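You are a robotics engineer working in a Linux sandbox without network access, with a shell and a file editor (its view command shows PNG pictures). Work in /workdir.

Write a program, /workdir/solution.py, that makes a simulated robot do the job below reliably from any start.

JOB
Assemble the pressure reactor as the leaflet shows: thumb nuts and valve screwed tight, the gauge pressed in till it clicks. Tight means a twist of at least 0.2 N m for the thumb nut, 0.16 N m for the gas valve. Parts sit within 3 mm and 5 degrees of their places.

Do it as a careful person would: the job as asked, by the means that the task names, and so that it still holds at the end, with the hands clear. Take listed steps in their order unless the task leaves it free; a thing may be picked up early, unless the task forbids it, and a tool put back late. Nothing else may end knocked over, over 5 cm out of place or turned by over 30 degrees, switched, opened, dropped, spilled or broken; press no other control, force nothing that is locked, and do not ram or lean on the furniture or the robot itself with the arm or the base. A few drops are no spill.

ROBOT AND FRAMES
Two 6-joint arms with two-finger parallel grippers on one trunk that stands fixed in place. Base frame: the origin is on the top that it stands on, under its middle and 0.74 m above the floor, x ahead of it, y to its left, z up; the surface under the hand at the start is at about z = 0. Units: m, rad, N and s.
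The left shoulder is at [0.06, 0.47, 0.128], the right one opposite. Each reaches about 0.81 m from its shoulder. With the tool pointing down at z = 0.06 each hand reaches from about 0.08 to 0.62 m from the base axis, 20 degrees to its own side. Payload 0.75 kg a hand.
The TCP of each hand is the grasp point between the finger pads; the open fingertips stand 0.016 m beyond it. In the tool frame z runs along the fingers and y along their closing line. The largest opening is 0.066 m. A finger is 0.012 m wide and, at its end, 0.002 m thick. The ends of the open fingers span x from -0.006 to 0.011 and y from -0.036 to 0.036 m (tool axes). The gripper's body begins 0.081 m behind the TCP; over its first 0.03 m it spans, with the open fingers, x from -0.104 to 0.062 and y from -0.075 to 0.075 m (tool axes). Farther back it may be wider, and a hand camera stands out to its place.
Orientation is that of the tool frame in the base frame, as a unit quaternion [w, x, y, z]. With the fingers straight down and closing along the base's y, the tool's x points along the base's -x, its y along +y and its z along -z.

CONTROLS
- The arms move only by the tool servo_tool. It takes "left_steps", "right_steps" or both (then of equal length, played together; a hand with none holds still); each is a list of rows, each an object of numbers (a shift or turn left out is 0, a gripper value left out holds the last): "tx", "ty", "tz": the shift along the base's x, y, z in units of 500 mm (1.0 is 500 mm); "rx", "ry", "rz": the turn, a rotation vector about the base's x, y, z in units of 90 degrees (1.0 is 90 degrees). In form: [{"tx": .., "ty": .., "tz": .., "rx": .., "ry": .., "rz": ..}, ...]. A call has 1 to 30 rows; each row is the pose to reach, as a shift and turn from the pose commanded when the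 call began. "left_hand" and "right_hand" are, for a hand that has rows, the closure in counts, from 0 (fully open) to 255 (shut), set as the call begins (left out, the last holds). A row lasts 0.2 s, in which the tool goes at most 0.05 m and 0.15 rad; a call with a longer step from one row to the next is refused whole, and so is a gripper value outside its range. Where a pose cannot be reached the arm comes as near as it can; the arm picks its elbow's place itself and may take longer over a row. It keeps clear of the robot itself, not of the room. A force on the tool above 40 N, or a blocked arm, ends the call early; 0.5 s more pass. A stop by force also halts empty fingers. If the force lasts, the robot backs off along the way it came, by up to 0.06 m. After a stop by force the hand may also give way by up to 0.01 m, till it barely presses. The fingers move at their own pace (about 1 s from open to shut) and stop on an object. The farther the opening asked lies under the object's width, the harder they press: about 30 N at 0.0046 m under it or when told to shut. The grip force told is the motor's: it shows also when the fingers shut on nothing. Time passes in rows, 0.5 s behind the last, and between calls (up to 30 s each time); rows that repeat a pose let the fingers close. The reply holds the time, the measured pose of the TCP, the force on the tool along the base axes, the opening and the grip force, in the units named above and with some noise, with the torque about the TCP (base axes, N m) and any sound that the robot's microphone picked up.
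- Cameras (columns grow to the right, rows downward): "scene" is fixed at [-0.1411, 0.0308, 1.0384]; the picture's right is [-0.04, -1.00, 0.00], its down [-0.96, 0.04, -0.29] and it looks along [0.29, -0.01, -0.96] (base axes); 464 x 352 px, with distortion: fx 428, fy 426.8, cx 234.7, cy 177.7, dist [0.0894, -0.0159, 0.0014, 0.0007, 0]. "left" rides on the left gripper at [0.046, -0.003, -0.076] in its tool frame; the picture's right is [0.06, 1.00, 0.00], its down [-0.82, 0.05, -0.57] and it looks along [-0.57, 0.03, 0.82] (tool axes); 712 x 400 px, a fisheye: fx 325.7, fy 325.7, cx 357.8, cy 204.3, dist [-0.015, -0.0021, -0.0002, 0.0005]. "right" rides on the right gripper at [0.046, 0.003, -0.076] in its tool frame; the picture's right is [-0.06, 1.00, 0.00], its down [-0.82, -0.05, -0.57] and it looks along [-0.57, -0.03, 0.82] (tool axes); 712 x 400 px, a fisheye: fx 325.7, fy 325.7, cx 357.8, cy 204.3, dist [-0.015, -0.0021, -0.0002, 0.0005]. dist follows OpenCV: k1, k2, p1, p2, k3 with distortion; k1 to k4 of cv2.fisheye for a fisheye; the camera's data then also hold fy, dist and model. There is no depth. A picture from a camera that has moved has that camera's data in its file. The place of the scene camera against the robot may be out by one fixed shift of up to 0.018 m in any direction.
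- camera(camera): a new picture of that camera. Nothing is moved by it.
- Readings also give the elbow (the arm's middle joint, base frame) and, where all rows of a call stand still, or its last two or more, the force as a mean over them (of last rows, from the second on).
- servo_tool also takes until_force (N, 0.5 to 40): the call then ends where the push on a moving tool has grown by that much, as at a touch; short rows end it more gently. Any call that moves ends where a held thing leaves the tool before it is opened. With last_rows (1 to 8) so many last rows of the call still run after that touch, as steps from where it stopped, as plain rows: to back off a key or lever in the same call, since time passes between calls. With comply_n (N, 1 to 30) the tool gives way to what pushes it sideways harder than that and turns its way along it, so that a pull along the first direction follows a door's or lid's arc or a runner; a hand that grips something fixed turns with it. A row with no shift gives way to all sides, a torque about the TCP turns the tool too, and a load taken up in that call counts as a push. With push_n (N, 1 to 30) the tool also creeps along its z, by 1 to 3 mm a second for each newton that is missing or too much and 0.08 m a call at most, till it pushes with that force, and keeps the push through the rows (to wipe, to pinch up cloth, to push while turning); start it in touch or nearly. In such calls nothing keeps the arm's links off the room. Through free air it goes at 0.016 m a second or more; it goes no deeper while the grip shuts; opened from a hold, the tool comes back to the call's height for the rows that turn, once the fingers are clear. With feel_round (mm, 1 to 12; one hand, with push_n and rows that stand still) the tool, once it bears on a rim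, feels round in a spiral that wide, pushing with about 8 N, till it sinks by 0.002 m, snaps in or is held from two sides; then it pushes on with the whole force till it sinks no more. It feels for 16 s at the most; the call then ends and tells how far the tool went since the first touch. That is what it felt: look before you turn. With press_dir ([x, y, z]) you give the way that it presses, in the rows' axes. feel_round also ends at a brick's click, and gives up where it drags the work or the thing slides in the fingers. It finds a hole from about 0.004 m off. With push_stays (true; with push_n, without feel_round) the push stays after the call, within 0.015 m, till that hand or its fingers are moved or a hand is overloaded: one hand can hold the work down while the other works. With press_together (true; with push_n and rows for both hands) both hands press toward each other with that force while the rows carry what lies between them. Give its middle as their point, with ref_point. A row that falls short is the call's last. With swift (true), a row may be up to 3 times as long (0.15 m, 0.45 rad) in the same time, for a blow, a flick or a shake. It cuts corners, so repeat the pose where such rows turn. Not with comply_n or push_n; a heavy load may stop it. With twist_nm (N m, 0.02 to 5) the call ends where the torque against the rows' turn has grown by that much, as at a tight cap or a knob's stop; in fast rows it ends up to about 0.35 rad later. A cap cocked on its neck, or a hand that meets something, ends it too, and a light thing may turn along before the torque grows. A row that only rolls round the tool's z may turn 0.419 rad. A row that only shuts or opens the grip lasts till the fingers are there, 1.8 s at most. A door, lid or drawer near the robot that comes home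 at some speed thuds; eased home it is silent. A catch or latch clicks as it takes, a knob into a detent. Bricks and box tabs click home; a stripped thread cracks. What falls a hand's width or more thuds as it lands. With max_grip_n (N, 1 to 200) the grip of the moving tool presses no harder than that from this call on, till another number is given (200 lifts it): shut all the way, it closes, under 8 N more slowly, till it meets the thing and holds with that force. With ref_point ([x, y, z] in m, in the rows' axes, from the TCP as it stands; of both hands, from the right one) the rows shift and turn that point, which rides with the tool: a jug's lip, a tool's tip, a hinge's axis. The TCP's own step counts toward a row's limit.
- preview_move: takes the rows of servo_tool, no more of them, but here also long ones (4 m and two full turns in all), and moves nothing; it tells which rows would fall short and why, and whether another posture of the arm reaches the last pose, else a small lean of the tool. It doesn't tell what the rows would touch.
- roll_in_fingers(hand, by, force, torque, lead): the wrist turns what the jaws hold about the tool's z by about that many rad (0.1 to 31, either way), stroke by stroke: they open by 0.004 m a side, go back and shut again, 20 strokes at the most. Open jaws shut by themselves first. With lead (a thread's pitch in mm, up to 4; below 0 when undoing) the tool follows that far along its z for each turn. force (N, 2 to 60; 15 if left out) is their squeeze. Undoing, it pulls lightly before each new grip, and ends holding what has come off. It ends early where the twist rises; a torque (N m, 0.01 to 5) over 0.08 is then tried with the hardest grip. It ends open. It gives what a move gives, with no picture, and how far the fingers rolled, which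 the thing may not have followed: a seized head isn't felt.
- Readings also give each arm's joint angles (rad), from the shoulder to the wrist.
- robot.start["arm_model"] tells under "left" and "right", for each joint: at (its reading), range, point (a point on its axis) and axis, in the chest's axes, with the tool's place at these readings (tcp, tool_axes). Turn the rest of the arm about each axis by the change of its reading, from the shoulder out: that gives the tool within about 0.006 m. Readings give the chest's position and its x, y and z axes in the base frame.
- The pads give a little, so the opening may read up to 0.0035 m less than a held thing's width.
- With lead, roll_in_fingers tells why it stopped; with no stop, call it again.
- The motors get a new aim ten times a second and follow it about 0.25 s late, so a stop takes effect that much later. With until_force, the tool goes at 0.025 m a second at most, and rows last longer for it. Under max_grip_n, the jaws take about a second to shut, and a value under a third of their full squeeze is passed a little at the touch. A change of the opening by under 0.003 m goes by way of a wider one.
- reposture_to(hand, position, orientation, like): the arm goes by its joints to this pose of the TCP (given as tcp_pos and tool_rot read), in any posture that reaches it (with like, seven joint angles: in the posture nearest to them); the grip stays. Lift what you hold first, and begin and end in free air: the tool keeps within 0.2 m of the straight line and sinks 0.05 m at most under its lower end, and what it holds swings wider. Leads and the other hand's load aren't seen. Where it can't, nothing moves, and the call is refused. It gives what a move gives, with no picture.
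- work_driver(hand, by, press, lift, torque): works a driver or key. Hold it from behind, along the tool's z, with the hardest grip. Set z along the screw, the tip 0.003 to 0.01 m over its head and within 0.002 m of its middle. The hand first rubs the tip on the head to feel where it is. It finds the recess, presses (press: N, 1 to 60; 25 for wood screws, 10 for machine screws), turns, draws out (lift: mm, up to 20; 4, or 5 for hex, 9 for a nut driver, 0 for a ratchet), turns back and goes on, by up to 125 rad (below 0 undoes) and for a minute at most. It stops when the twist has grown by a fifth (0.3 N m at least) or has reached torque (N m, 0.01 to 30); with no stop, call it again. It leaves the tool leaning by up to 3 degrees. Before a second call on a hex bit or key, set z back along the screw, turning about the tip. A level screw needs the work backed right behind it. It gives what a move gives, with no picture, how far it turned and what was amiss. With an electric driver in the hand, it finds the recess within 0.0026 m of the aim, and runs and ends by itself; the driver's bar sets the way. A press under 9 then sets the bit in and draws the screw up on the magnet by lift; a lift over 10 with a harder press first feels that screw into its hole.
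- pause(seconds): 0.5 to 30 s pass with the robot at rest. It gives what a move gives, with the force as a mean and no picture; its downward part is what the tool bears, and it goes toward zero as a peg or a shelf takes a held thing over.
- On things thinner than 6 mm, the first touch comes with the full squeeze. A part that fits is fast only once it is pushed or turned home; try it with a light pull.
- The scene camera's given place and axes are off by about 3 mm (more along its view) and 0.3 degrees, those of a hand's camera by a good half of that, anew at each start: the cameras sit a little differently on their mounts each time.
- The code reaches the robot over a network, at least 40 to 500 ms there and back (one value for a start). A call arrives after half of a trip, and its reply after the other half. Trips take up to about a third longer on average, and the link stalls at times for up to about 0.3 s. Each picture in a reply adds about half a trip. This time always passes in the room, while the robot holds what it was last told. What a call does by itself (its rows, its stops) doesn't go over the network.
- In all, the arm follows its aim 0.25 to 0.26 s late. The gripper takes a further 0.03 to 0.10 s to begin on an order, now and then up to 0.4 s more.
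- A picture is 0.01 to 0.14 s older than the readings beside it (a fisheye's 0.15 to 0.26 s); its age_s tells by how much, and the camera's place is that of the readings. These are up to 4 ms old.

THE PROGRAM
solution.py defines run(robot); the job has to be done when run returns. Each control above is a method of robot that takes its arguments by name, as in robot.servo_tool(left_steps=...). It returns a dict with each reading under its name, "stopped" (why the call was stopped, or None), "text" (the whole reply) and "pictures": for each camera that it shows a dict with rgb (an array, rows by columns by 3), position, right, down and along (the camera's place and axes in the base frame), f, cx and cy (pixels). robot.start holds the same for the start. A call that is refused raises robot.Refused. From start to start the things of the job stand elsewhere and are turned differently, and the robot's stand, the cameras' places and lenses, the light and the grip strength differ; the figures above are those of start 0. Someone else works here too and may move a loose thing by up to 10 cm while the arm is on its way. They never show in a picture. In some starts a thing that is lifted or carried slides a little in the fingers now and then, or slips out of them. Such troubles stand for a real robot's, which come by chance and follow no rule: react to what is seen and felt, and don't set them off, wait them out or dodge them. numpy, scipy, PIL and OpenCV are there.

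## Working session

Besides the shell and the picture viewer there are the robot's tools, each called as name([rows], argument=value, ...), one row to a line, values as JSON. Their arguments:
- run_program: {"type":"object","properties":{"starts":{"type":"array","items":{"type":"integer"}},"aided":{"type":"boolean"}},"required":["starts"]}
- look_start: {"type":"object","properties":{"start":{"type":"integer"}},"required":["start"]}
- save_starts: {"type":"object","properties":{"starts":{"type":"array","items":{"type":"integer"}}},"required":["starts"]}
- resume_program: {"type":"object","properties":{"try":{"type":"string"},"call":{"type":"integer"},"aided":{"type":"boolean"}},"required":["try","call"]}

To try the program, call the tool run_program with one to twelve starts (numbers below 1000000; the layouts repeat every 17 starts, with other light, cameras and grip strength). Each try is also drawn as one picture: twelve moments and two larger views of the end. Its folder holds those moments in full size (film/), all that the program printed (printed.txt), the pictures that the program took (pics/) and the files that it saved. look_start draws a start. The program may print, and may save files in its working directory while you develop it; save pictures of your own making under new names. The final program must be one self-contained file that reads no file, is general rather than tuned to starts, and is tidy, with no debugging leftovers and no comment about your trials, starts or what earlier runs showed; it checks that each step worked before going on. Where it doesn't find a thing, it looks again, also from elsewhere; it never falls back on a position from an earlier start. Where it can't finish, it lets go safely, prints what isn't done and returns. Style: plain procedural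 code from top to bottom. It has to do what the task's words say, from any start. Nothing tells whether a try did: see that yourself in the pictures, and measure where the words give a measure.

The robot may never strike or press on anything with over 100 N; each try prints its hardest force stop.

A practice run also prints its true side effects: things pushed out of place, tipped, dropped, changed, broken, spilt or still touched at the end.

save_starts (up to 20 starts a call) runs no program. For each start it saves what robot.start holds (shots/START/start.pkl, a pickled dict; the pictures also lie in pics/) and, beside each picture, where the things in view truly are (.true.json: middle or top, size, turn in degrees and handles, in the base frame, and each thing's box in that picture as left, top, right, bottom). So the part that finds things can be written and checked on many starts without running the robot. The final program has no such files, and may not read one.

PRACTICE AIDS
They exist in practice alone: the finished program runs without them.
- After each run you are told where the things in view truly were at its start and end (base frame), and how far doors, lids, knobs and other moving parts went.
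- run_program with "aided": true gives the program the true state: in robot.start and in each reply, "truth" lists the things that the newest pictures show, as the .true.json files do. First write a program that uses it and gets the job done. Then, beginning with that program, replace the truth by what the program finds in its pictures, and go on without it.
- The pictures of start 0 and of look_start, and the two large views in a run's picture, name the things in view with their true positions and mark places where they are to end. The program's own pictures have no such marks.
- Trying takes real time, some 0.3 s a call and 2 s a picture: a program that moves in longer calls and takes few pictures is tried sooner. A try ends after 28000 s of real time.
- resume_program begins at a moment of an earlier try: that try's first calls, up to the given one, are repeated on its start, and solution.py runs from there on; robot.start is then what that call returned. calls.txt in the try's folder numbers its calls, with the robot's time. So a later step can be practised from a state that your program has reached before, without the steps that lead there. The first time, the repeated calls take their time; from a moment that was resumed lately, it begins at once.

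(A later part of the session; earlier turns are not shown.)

```bash
cd /workdir; cat src/e_find.py; cat dev.py; cat tmp/sf.py; cat tmp/h.py | head -120
```

```text
# ---------------------------------------------------------------- finding things

THINGS, FURNITURE, PATTERNS = {}, {}, {}
POLE = joined(drum(46, (0, 45), BLACK, edges=False), drum(40, (45, 115), BLACK, edges=False),
              drum(22, (0, 900), BLACK, shift(0, 0, 0.09) @ turn(1, -20 * DEG), False),
              *[drum(115, (0, 22), BLACK, shift(*SHOULDER[h][:2], 0), False) for h in HANDS])


def attitudes(tilts, headings, spins=(0,)):
    t, a, s = (np.array(values) * DEG for values in grid(tilts, headings, spins))
    return turn(2, a) @ turn(1, t) @ turn(2, s)


ROUND = range(0, 360, 24)
ANY_WAY = np.vstack([attitudes([0], range(0, 360, 15)), attitudes([55, 70, 90, 108, 125], ROUND, range(0, 360, 30))])
ATTITUDES = {
    "reactor": attitudes([0], range(-40, 50, 10)), "leaflet": attitudes([0], range(-12, 13, 4)),
    "board": attitudes([0], range(-90, 90, 5)), "head": attitudes([0], range(0, 90, 10)),
    "liner": np.vstack([attitudes([0], [0]), attitudes([90], range(0, 360, 15))]),
    "lid": np.vstack([attitudes([0, 180], [0]), attitudes([25, 155], range(0, 360, 45))]),
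    "gasket": np.vstack([attitudes([0], [0]), attitudes([15, 35], range(0, 360, 45))]),
    "nut": np.vstack([attitudes([0, 180], [0]), attitudes([78, 95], ROUND)]), "valve": ANY_WAY, "gauge": ANY_WAY,
}


def marks_in(view, blur):
    """For each pixel: its likeness to the materials, and the edges near it as a tensor."""
    rgb = cv2.GaussianBlur(view["rgb"].astype(np.float32), None, 0.8) * GAIN[view["hand"]]
    u, v = (cv2.Sobel(np.sqrt(rgb + 8), -1, *order) / 4 for order in ((1, 0), (0, 1)))
    tensor = np.stack([(u * u).sum(-1), (u * v).sum(-1), (v * v).sum(-1)], -1)
    tensor /= tensor[..., :1] + tensor[..., 2:] + 0.5
    return [cv2.GaussianBlur(maps, None, blur) for maps in (likeness(rgb)[..., WHITE:], tensor * max(1, 0.7 * blur))]


def depths_in(view, solids):
    """How far the view is free of the solids and the robot, at every fourth pixel."""
    h, camera = view["hand"], view["pose"]
    pixels = np.stack(np.meshgrid(*[np.arange(0, size, 4.0) for size in LENS[h]["size"]]), -1)
    directions = rays(h, pixels).reshape(-1, 3) @ camera[:3, :3].T
    depth = cast(joined(solids, robot_in(view)), camera[:3, 3], directions)[0].reshape(pixels.shape[:2])
    return cv2.erode((depth.clip(max=0.6) * in_frame(h, pixels)).astype(np.float32), np.ones((3, 3)))


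def gather(views, low, high, pitch, known):
    """Cuts a box into cells. For each: the level edges that the pictures show there, and the mean likeness to the materials."""
    x, y, z = (np.arange(a, b, pitch) for a, b in zip(low, high))
    sums = np.zeros((len(z), len(x) * len(y), 9), np.float32)
    layer = np.transpose(grid(x, y, [0.0])).astype(np.float32)
    for view in views:
        h, camera = view["hand"], view["pose"].astype(np.float32)
        (materials, edges), free = marks_in(view, 0.35 * pitch * LENS[h]["f"] / max(camera[2, 3], 0.15)), depths_in(view, known)
        for height, total in zip(z, sums):
            points = layer + np.float32(height * Z)
            pixels = project(h, camera, points)
            seen = np.flatnonzero(norm(points - camera[:3, 3]) < sample(free, pixels / 4))
            (a, b), (c, d) = (rate.reshape(-1, 2)[seen].T for rate in np.gradient(pixels.reshape(len(x), len(y), 2), axis=(0, 1)))
            uu, uv, vv = sample(edges, pixels[seen]).T
            xx, yy = uu * a * a + 2 * uv * a * b + vv * b * b, uu * c * c + 2 * uv * c * d + vv * d * d
            xy, strength = uu * a * c + uv * (a * d + b * c) + vv * b * d, (uu + vv) / (xx + yy + 1e-9)
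            total[seen] += np.c_[(yy - xx) * strength, -2 * xy * strength, sample(materials, pixels[seen]), np.ones_like(uu)]
    cells = (sums[..., :8] / (sums[..., 8:] + 0.7)).reshape(len(z), len(x), len(y), 8)
    dark = known[known["colour"] == BLACK]
    open_bench = np.min([distance(dark, layer + height * Z) for height in (0.03, 0.09)], 0) > 0.025
    return dict(low=np.array(low), pitch=pitch, cells=cells, views=views, open=open_bench.reshape(len(x), len(y)))


def lowest(shape):
    """The height of a shape's lowest point."""
    up, half = np.abs(shape["pose"][:, 2, :3]), shape["half"]
    down = np.where(shape["round"], norm(up[:, :2]) * half[:, 0] + up[:, 2] * half[:, 2], (up * half).sum(1))
    return (shape["pose"][:, 2, 3] - down).min()


def resting(kind, T):
    """The pose at which a thing in an attitude rests on the origin."""
    return shift(*-(T @ SHAPES[kind]["pose"][0])[:2, 3], -lowest(placed(SHAPES[kind], T))) @ T


def inner_points(kind):
    """Points spread through the solids of a kind of thing."""
    random = np.random.default_rng(0)
    spread = [(solid, apply(solid["pose"][0], random.uniform(-0.95, 0.95, (200, 3)) * solid["half"][0])) for solid in SHAPES[kind][:, None]]
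    return np.vstack([points[distance(solid, points) < 0][:24] for solid, points in spread])


def patterns(kind):
    """For each attitude of a resting thing: its pose, and the points, channels and weights that tell it in the cells."""
    if kind not in PATTERNS:
        shape, inner, PATTERNS[kind] = SHAPES[kind], inner_points(kind), []
        above, aslant = 2 * Z, apply(turn(2, np.arange(3) * 120 * DEG), np.array([[1.0, 0, 1.7]]))[:, 0]
        for T in ATTITUDES[kind]:
            T = resting(kind, T)
            solids = placed(shape, T)
            edge, tangents = outline(solids, above, norm(shape["half"][0]) / 12)
            level = (tangents[:, 0] + 1j * tangents[:, 1]) ** 2
            shown = (cast(solids, above, unit(edge - above))[0] > norm(edge - above) - 2 * MM) & (np.abs(level) > 0.6)
            edge, level = edge[shown], level[shown] / shown.sum()
            thirds = [apply(T, inner[k::3]) for k in range(3)]
            colours = np.hstack([solids["colour"][cast(solids, eye, unit(part - eye))[1]] for eye, part in zip(aslant, thirds)])
            telling = np.where(colours == STEEL, 0.2, 1)
            PATTERNS[kind].append((T, np.vstack([edge, edge, *thirds]), np.r_[np.repeat([0, 1], len(edge)), np.maximum(colours, WHITE)],
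                                   np.r_[level.real, level.imag, 0.6 * telling / telling.sum()]))
    return PATTERNS[kind]


def guesses(kind, field, supports):
    """Poses on the supports at which a kind of thing may rest, with their scores, best first."""
    cells, pitch = field["cells"], field["pitch"]
    cue = cv2.blur(cells[..., max(SHAPES[kind]["colour"][0], WHITE)].max(0), (2, 2))
    if kind in ("gasket", "gauge"):
        cue = 4 * cv2.blur(cue * field["open"], (13, 13))
    if kind == "gauge":
        cue *= 0.3 + cv2.dilate(cells[..., BRASS].max(0) * field["open"], np.ones((25, 25)))
    spots = np.argwhere(cue > 0.25)
    spots = spots[np.argsort(-cue[tuple(spots.T)])[:400000 // len(ATTITUDES[kind])]]
    found, starts = [], (spots @ cells.strides[1:3])[:, None] // 4
    for T, points, channels, weights in patterns(kind) if len(spots) else []:
        for support in supports:
            steps = np.round((points + Z * (support - field["low"][2])) / pitch).astype(int)[:, [2, 0, 1]]
            use = (steps[:, 0] >= 0) & (steps[:, 0] < len(cells))
            scores = cells.take(starts + (steps @ cells.strides[:3] // 4 + channels)[use], mode="clip") @ weights[use]
            for _ in range(6):
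                best = scores.argmax()
                found.append((scores[best], np.r_[field["low"][:2] + spots[best] * pitch, support], T))
                scores[np.abs(spots - spots[best]).max(1) * pitch < 0.02] = -1
    return ((score, shift(spot) @ T) for score, spot, T in sorted(found, key=lambda guess: -guess[0]))


def nearest_views(thing, views, count):
    """The pictures that show a thing best."""
    points, others = apply(thing["pose"], inner_points(thing["kind"])[::3]), [t for t in THINGS.values() if t is not thing]
    shown = [sight(view, points, joined(solids_of(others), robot_in(view)))[1].mean() / norm(view["pose"][:3, 3] - points[0])
             for view in views]
    return [views[k] for k in np.argsort(shown)[::-1][:count] if shown[k] > 0]


def resting_doubt(T, shifts=5 * MM):
    """A thing that stands on its foot or its head can't lean."""
    lean = 0.015 if abs(T[2, 2]) > 0.995 else 0.15
    return [lean, lean, 0.2, shifts, shifts, 0.6 * shifts]


def find(kind, field, supports):
    """The thing of this kind that best fits the pictures and isn't where a known thing is; None if none does."""
    known, points = joined(POLE, solids_of(THINGS.values())), inner_points(kind)
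    blurs = [6, 4, 3, 2, 1.5, 1.5] if field["pitch"] > 5 * MM else [3, 2.5, 2, 1.5, 1.2, 1.2]
    tried, rivals = [], []
    for score, T in guesses(kind, field, supports):
        enough = any(rival["match"] > 0.56 and (len(tried) >= 6 or score < 0.7 * rival["score"]) for rival in rivals)
        if enough or len(tried) == 20 or score < 0.25:
            break
        new = all(norm(apply(T, points) - other).mean() > 0.4 * norm(points.std(0)) for other in tried)
        if new and (distance(known, apply(T, points)) < -MM).mean() < 0.15:
            tried.append(apply(T, points))
            thing = dict(body(kind, T, resting_doubt(T, 1.3 * field["pitch"])), score=score)
            fit([thing], nearest_views(thing, field["views"], 6), blurs, THINGS.values())
            if thing["match"] > 0.48 and (distance(known, apply(thing["pose"], points)) < -2 * MM).mean() < 0.15:
                rivals.append(thing)
    most = max([thing["shown"] for thing in rivals], default=1)
    return max(rivals, key=lambda thing: (thing["match"] - 0.35) * (thing["shown"] / most) ** 0.5 + 0.7 * thing["score"], default=None)
# dev loader: all src files in one namespace + log conversion
import glob,pickle,time,sys,json,mont
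exec(compile(''.join(open(f).read() for f in sorted(glob.glob('/workdir/src/*.py'))),'/workdir/tmp/all.py','exec'))
open('/workdir/tmp/all.py','w').write(''.join(open(f).read() for f in sorted(glob.glob('/workdir/src/*.py'))))
np.set_printoptions(linewidth=200,suppress=True,precision=2)
def readq_(r,h):
    q=np.delete(np.array(r[h+'_joint angles']),2); w,x,y,z=r[h+'_tool_rot']
    T=pose(Rotation.from_quat([x,y,z,w]).as_matrix(),r[h+'_tcp_pos'])
    W=np.r_[[1/.0006]*3,[1/.0001]*3]; F=forward(h,q); J=jacobian(h,q,F[:3,3])
    return q+np.linalg.lstsq(np.vstack([J*W[:,None],np.eye(6)/.0003]),np.r_[difference(T,F)*W,np.zeros(6)],rcond=None)[0]
def given(p):
    u,_,v=np.linalg.svd(np.c_[p['right'],p['down'],p['along']]); return pose(u@v,p['position'])
def oldviews(run):
    V=[]; r=pickle.load(open('/workdir/shots/%d/start.pkl'%int(run.split('start')[1]),'rb'))
    for h in HANDS: MOUNT[h]=inverse(forward(h,readq_(r,h)))@given(r['pictures'][h])
    for e in pickle.load(open('/workdir/runs/%s/log.pkl'%run,'rb')):
        h=e['h']; p=e['pic']; q={s:readq_(e['r'],s) for s in HANDS}
        LENS[h]=dict({k:p[k] for k in('f','fy','cx','cy','dist')},size=p['rgb'].shape[1::-1])
        MOUNT.setdefault(h,inverse(forward(h,q[h]))@given(p))
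        F=forward(h,q[h]); W=np.r_[[1/.0002]*3,[1/.00006]*3]; q[h]=q[h]+np.linalg.lstsq(np.vstack([jacobian(h,q[h],F[:3,3])*W[:,None],np.eye(6)/.003]),np.r_[difference(given(p)@inverse(MOUNT[h]),F)*W,np.zeros(6)],rcond=None)[0]
        V.append(dict(hand=h,rgb=p['rgb'],q=q,opening={s:e['r'][s+'_opening'] for s in HANDS},pose=camera_pose(h,q[h]),truth=e.get('truth'),tag=e.get('tag'),given=given(p)))
    return V
def reset():
    MOUNT.clear()
    for h in HANDS: ERRORS[h]=np.zeros(15)
def crop(v,c,rad,S=None,size=400,others=None,cam=None):
    cam=v['pose'] if cam is None else cam; h=v['hand']; c=np.array(c); u=project(h,cam,c); r=rad/norm(c-cam[:3,3])*325; z=size/(2*r)
    M=np.array([[-z,0,size/2+z*u[0]],[0,-z,size/2+z*u[1]]]); im=cv2.warpAffine(np.ascontiguousarray(v['rgb'][:,:,::-1]),M,(size,size),flags=cv2.INTER_CUBIC)
    if S is not None and len(S):
        P,_=outline(S,cam[:3,3],.008); d=P-cam[:3,3]; A=S if others is None else joined(S,others); ok=cast(A,cam[:3,3],unit(d))[0]>norm(d)-.0005
        for x,y in project(h,cam,P[ok])*-z+M[:,2]:
            if 0<=x<size-1 and 0<=y<size-1: im[int(y):int(y)+2,int(x):int(x)+2]=(255,0,255)
    return im
def show(ims,cols): mont.mont(ims,'/workdir/tmp/m.png',cols,1)
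NAME={'white liner':'liner','liner lid':'lid','red gasket':'gasket','reactor head':'head','thumb nut':'nut','gas valve':'valve','pressure gauge':'gauge','parts board':'board'}
REACT={0:(.235,-.06),6:(.235,-.06),14:(.235,-.06),1:(.285,-.01),5:(.285,-.01),8:(.285,-.01),9:(.285,-.01),2:(.285,.09),4:(.285,.09),3:(.335,-.06),13:(.335,-.06),7:(.285,-.06),10:(.285,-.06),11:(.235,.04),12:(.235,-.01),16:(.235,-.01),15:(.335,-.01)}
CENTRE=dict(liner=[0,0,.0455],lid=[0,0,.0075],gasket=[0,0,.003],head=[0,0,.021],nut=[0,0,.0155],valve=[.008,0,.03],gauge=[0,0,.0375],board=[0,0,.012],reactor=[0,0,0])
def centre(t): return apply(t['pose'],np.array([CENTRE[t['kind']]]))[0]
def truthlist(V):
    seen={}
    for v in V:
        for t in v['truth'] or []:
            if t['name'] in NAME: seen[(t['name'],tuple(np.round(t['centre'],2)))]=t
    o=[]
    for t in seen.values():
        if all(t['name']!=u['name'] or norm(np.array(t['centre'])-u['centre'])>.01 for u in o): o.append(t)
    return o
def truththings(V,s):
    o=[body('reactor',shift(*REACT[s%17],0))]; o[0]['true']=np.r_[REACT[s%17],0]
    for t in truthlist(V):
        k=NAME[t['name']]
        if t['tilt']>5: continue
        R=turn(2,(t['yaw']+dict(board=90,gauge=-90).get(k,0))*DEG); c=np.array(t['centre'])
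        if k=='board': c[2]=.012
        o.append(body(k,shift(c)@R@shift(-np.array(CENTRE[k])))); o[-1]['true']=c
    return o
def scan(s):
    f=sorted(glob.glob('/workdir/runs/*_start%d/scan.pkl'%s))[-1]; V,L,M=pickle.load(open(f,'rb')); LENS.update(L); MOUNT.update(M)
    for h in HANDS: ERRORS[h]=np.zeros(15); GAIN[h]=np.ones(3); HELD[h]=None; LOAD[h]=0
    THINGS.clear(); FURNITURE.clear(); JOINTS.update(V[-1]['q']); OPENING.update(V[-1]['opening'])
    for v in V: align(v)
    return V
import os
SCANS=list(range(102,120))+[122]
def cal(s):
    V=scan(s); f='/workdir/tmp/c_%d.pkl'%s
    if os.path.exists(f):
        E,G=pickle.load(open(f,'rb')); ERRORS.update(E); GAIN.update(G)
        for v in V: align(v)
    else:
        calibrate(V); balance(V); pickle.dump((ERRORS,GAIN),open(f,'wb'))
    return V
def loadall(f):
    o=[]; f=open('/workdir/runs/'+f,'rb')
    while True:
        try: o.append(pickle.load(f))
        except (EOFError,pickle.UnpicklingError): return o
def runviews(run):
    V=loadall(run+'/views.pkl'); return {v['n']:v for v in V}
def decoded(v):
    return dict(v,rgb=cv2.imdecode(v['rgb'],1)) if v['rgb'].ndim<3 else dict(v)
def setup_fit(f,V):
    for a,b in zip((LENS,MOUNT,ERRORS,GAIN,LOAD),f['cal']): a.update(b)
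    SEATED.clear(); SEATED.update(f['seated']); SHAPES['reactor']=joined(BARE_REACTOR,*[placed(SHAPES[kind_of(n)],T) for n,T in SEATED.items()])
    return [dict(decoded(V[n]),pose=T,doubt=d) for n,T,d in f['v0']]
import sys; sys.path.insert(0,'/workdir')
from dev import *
# usage: sf.py run radius fit#...
run=sys.argv[1]; rad=float(sys.argv[2]); F=loadall(run+'/fits.pkl'); V=runviews(run); ims=[]
for k in map(int,sys.argv[3:]):
    f=F[k]; W=setup_fit(f,V); t=f['t1'][-1]; c=t['pose'][:3,3] if t['kind']!='reactor' else t['pose'][:3,3]+[0,0,.12]
    for v,T in zip(W,f['v1']):
        v['pose']=T; S=solids_of(f['t1']); ims.append(crop(v,c,rad,S,400,joined(solids_of(f['others']),robot_in(v))))
show(ims,min(len(ims),4) if len(ims)!=6 else 3)
# experiment harness on the new geometry
import pickle
np.set_printoptions(linewidth=200,suppress=True)
FL=open('log.txt','w',buffering=1); LOG=[]; ST=dict(n=0); Q={}; WIND={h:np.zeros(6) for h in HANDS}
FR=np.array([.17,.9,.4,.18,.22,.17])*DEG
OFF=dict(left=np.array([.15,.21,-2.99,-1.04,-.11,-2.29])*DEG,right=np.array([.03,.5,-.51,-.32,.44,3.09])*DEG)
SAG=dict(left=np.array([0,.05,.98,0,0,0])*DEG,right=np.array([0,-.02,-.04,0,0,0])*DEG)
def say(*a): print(ST['n'],*a,file=FL)
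def mm(v): return (np.asarray(v)*1e3).round(1)
def readq(r,h):
    q=np.delete(np.array(r[h+'_joint angles']),2); w,x,y,z=r[h+'_tool_rot']
    T=pose(Rotation.from_quat([x,y,z,w]).as_matrix(),r[h+'_tcp_pos'])
    W=np.r_[[1/.0006]*3,[1/.0001]*3]; F=forward(h,q); J=jacobian(h,q,F[:3,3])
    return q+np.linalg.lstsq(np.vstack([J*W[:,None],np.eye(6)/.0003]),np.r_[difference(T,F)*W,np.zeros(6)],rcond=None)[0]
def take(r):
    if 'left_tcp_pos' in r:
        ST['r']=r
        for h in HANDS: Q[h]=readq(r,h)
def call(name,**kw):
    r=getattr(ST['robot'],name)(**kw); ST['n']+=1; take(r); return r
def begin(robot,n=0): ST['robot']=robot; ST['n']=n; take(robot.start); CMD.update(Q)
def bent(h,q): return q+OFF[h]+SAG[h]*weight_torque(h,q)
def true(h): return forward(h,bent(h,Q[h]))
def reading(h,T):
    t=solve_arm(h,T); assert np.isfinite(t).all(),(h,T); q=t
    for _ in range(3): q=q+t-bent(h,q)
    return q
def sound(r): return [l[:260] for l in r['text'].split('\n') if not l.startswith(('left_','right_','chest','time','left joints','right joints'))]
CMD={}; BIAS={h:np.zeros(6) for h in HANDS}; MOV=open('mov.pkl','wb')
def friction(h,q): return (np.array([.18,.3,.42,.2,.22,.18])+abs(weight_torque(h,q))*[0,.125,0,0,0,0])*DEG
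def droop(h,q): return weight_torque(h,q)*[0,.23,.1,0,0,0]*DEG
def sync(h,q=None):
    q=Q[h]-droop(h,Q[h]) if q is None else q; T=forward(h,q); x,y,z,w=Rotation.from_matrix(T[:3,:3]).as_quat()
    call('reposture_to',hand=h,position=list(map(float,T[:3,3])),orientation=[float(v) for v in (w,x,y,z)],like=list(map(float,np.insert(q,2,0)))); CMD[h]=q; BIAS[h]=np.zeros(6)
def drive(h,path,hold=0,relax=False,**kw):
    path=list(path); path+=[path[-1]]*hold; last=q0=Q[h]; FR=friction(h,q0); w=np.clip(CMD[h]-Q[h]+droop(h,q0)-BIAS[h],-FR,FR)
    while path:
        part,path=path[:24],path[24:]; T0=forward(h,CMD[h]); rows=[]
        for q in part:
            FR=friction(h,q); w=np.where(abs(q-last)>.04*DEG,np.sign(q-last)*FR,w*(not relax)); last=q; CMD[h]=q+w-droop(h,q)+BIAS[h]
            rows.append(dict(zip(['rx','ry','rz','tx','ty','tz'],map(float,difference(forward(h,CMD[h]),T0)/np.r_[[np.pi/2]*3,[.5]*3]))))
        r=call('servo_tool',**{h+'_steps':rows},**kw)
        if sound(r): say('TEXT',sound(r))
        if r['stopped']: CMD[h]=Q[h]; return r
    if not ST.get('contact') and not relax:
        lag=CMD[h]-Q[h]+droop(h,Q[h])-BIAS[h]; went=(Q[h]-q0)*np.sign(w)
        BIAS[h]=BIAS[h]*.85+np.where(went>.15*DEG,(lag-w)*.45,.5*(lag-np.clip(lag,-FR,FR)*.9))
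        if abs(BIAS[h]).max()>2.5*DEG: say('BIAS',BIAS[h]/DEG); BIAS[h]=BIAS[h]*0
    return r
def jpath(h,q1,step=.03):
    n=1
    while True:
        P=Q[h]+np.linspace(0,1,n+1)[:,None]*(q1-Q[h]); T=forward(h,P); d=difference(T[1:],T[:-1])
        if norm(d[:,3:]).max()<step and norm(d[:,:3]).max()<.1: return P[1:]
        n+=1
def goto(h,T,n=0,tol=.6,ztol=1.5,step=.03,quiet=False,**kw):
    q=reading(h,T); r=drive(h,jpath(h,q,step),**kw)
    for i in range(n+1):
        e=difference(true(h),T)
        if i==n or (norm(e[3:5])<tol*MM and abs(e[5])<ztol*MM and norm(e[:3])<.6*DEG): break
        r=drive(h,[q])
    if not quiet: say('goto',h,mm(T[:3,3]),i,mm(e[3:]),(e[:3]/DEG).round(1),r[h+'_contact_force'],r[h+'_opening'],r['time'])
    return r
def line(h,d,step=.01,T=None,**kw):
    T=true(h) if T is None else T; d=np.array(d,float); n=int(np.ceil(norm(d)/step))
    r=drive(h,[reading(h,shift(d*(k+1)/n)@T) for k in range(n)],**kw); e=difference(true(h),shift(d)@T)
    say('line',mm(d),mm(true(h)[:3,3]),mm(e[3:]),(e[:3]/DEG).round(1),r[h+'_contact_force'],r[h+'_opening'],r['time'],sound(r) or ''); return r
def grip(h,c,**kw):
    r=call('servo_tool',**{h+'_steps':[{}],h+'_hand':c},**kw); say('grip',h,c,r[h+'_opening'],r[h+'_grip_force'],mm(true(h)[:3,3]),r[h+'_contact_force'],r['time'],sound(r) or ''); return r
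def counts(w): return int(np.clip((.066-w)/.000262,0,255))
def snap(h,tag=''):
    c=call('camera',camera=h)
    LOG.append(dict(h=h,tag=tag,pic=c['pictures'][h],r={k:v for k,v in ST['r'].items() if k not in('pictures','text')},truth=c.get('truth')))
    pickle.dump(LOG,open('log.pkl','wb')); return c.get('truth')
def look(h,target,dist,az,el,tag=''):
    R=turn(2,az*DEG)@turn(1,(el-66)*DEG)@DOWN; v=(R@turn(1,-24*DEG))[:3,2]
    goto(h,shift(np.array(target)-dist*v-R[:3,:3]@[.046,0,-.076])@R,hold=2); return snap(h,tag)
def at(x,y,z,az=0): return shift(x,y,z)@turn(2,az*DEG)@DOWN
C=np.array([.285,.09,0])
def see(name,near=None,h='right'):
    T=[t for t in snap(h,name) if t['name']==name]
    if not T: say('   unseen',name); return None
    t=min(T,key=lambda t:norm(np.array(t['centre'])-(true('left')[:3,3] if near is None else near))); say('   truth',name,t['centre'],t['yaw'],t['tilt'],t['foot_top_z'],'rel',mm(np.array(t['centre'])-true('left')[:3,3])); ST['t']=t; return np.array(t['centre'])
def special(h,tag,rows=1,**kw):
    a=true(h); t=ST['r']['time']; r=call('servo_tool',**{h+'_steps':[{}]*rows},**kw); e=difference(true(h),a); CMD[h]=Q[h]
    say(tag,mm(e[3:]),(e[:3]/DEG).round(1),mm(true(h)[:3,3]),r[h+'_contact_force'],round(r['time']-t,1),sound(r)); return r
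def feel(h,push=10,mmr=4,**kw): return special(h,'feel',push_n=push,feel_round=mmr,**kw)
def probe(h,T,off,depth=.009):
    """T: tool pose at first touch. Comes down from above with a sideways offset."""
    T=shift(off[0],off[1],0)@T
    goto(h,shift(0,0,.009)@T,quiet=True); goto(h,shift(0,0,.003)@T,n=3,ztol=2,quiet=True); a=true(h)[:3,3]
    ST['contact']=1; r=drive(h,[reading(h,shift(0,0,z)@T) for z in np.linspace(.002,-depth,6)]); ST['contact']=0
    b=true(h)[:3,3]; o=T[:3,3]-[off[0],off[1],0]
    say('probe',mm(off),'hover',mm(a-o),'end',mm(b-o),r[h+'_contact_force'],sound(r) or ''); return b[2]-o[2]<-.6*depth
def up(h,T):
    ST['contact']=1; drive(h,[reading(h,shift(0,0,z)@pose(true(h)[:3,:3],[*true(h)[:2,3],T[2,3]])) for z in np.linspace(true(h)[2,3]-T[2,3]+.001,.008,3)]); ST['contact']=0
def aim(h,name,xy,zc,az=0):
    """tool pose that puts the held thing's centre at xy, zc"""
    c=see(name); T=true(h); T=at(*(T[:3,3]+[xy[0]-c[0],xy[1]-c[1],zc-c[2]]),az); return T

def insert(h,T,depth,tries=8,rad=.7):
    rng=np.random.default_rng(1)
    for i in range(tries):
        if probe(h,T,rng.normal(size=2)*rad*MM*(i>0),depth): return True
        up(h,T)
    raise Exception('no entry')
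def pick(h,name,x,y,z,az,w=None,**kw):
    goto(h,at(x,y,z+.1,az)); goto(h,at(x,y,z+.04,az),n=2,**({h+'_hand':counts(w)} if w else {})); snap(h,name); goto(h,at(x,y,z+.012,az),n=1,step=.01); goto(h,at(x,y,z,az),n=4,ztol=.8,step=.01)
    assert abs(true(h)[2,3]-z)<.003; assert grip(h,255,**kw)[h+'_opening']>.005; line(h,[0,0,.03]); snap(h,name+' held')
def lower(h,d,f=6,step=.003):
    ST['contact']=1; r=line(h,[0,0,-d],step=step,until_force=f); ST['contact']=0; return r
def roll(h,**kw):
    a=true(h); t=ST['r']['time']; r=call('roll_in_fingers',hand=h,**kw); e=difference(true(h),a); CMD[h]=Q[h]
    say('roll',kw,mm(e[3:]),(e[:3]/DEG).round(1),mm(true(h)[:3,3]),r[h+'_contact_force'],r[h+'_wrist_torque'],r[h+'_opening'],round(r['time']-t,1),sound(r)); return r
def spin(h,ang,step=.38,dz=0,**kw):
    n=int(np.ceil(abs(ang)/step)); a=true(h); t=ST['r']['time']; q=Q[h]; q1=solve_arm(h,shift(0,0,dz)@forward(h,q)); q1[5]=q[5]+SIGN[h]*ang
    T0=forward(h,CMD[h]); c=q-droop(h,q)+BIAS[h]; rows=[]
    for k in range(-1,n):
        CMD[h]=c+(q1-q)*(k+1)/n; rows.append(dict(zip(['rx','ry','rz','tx','ty','tz'],map(float,difference(forward(h,CMD[h]),T0)/np.r_[[np.pi/2]*3,[.5]*3]))))
    r=call('servo_tool',**{h+'_steps':rows},**kw); e=difference(true(h),a)
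```

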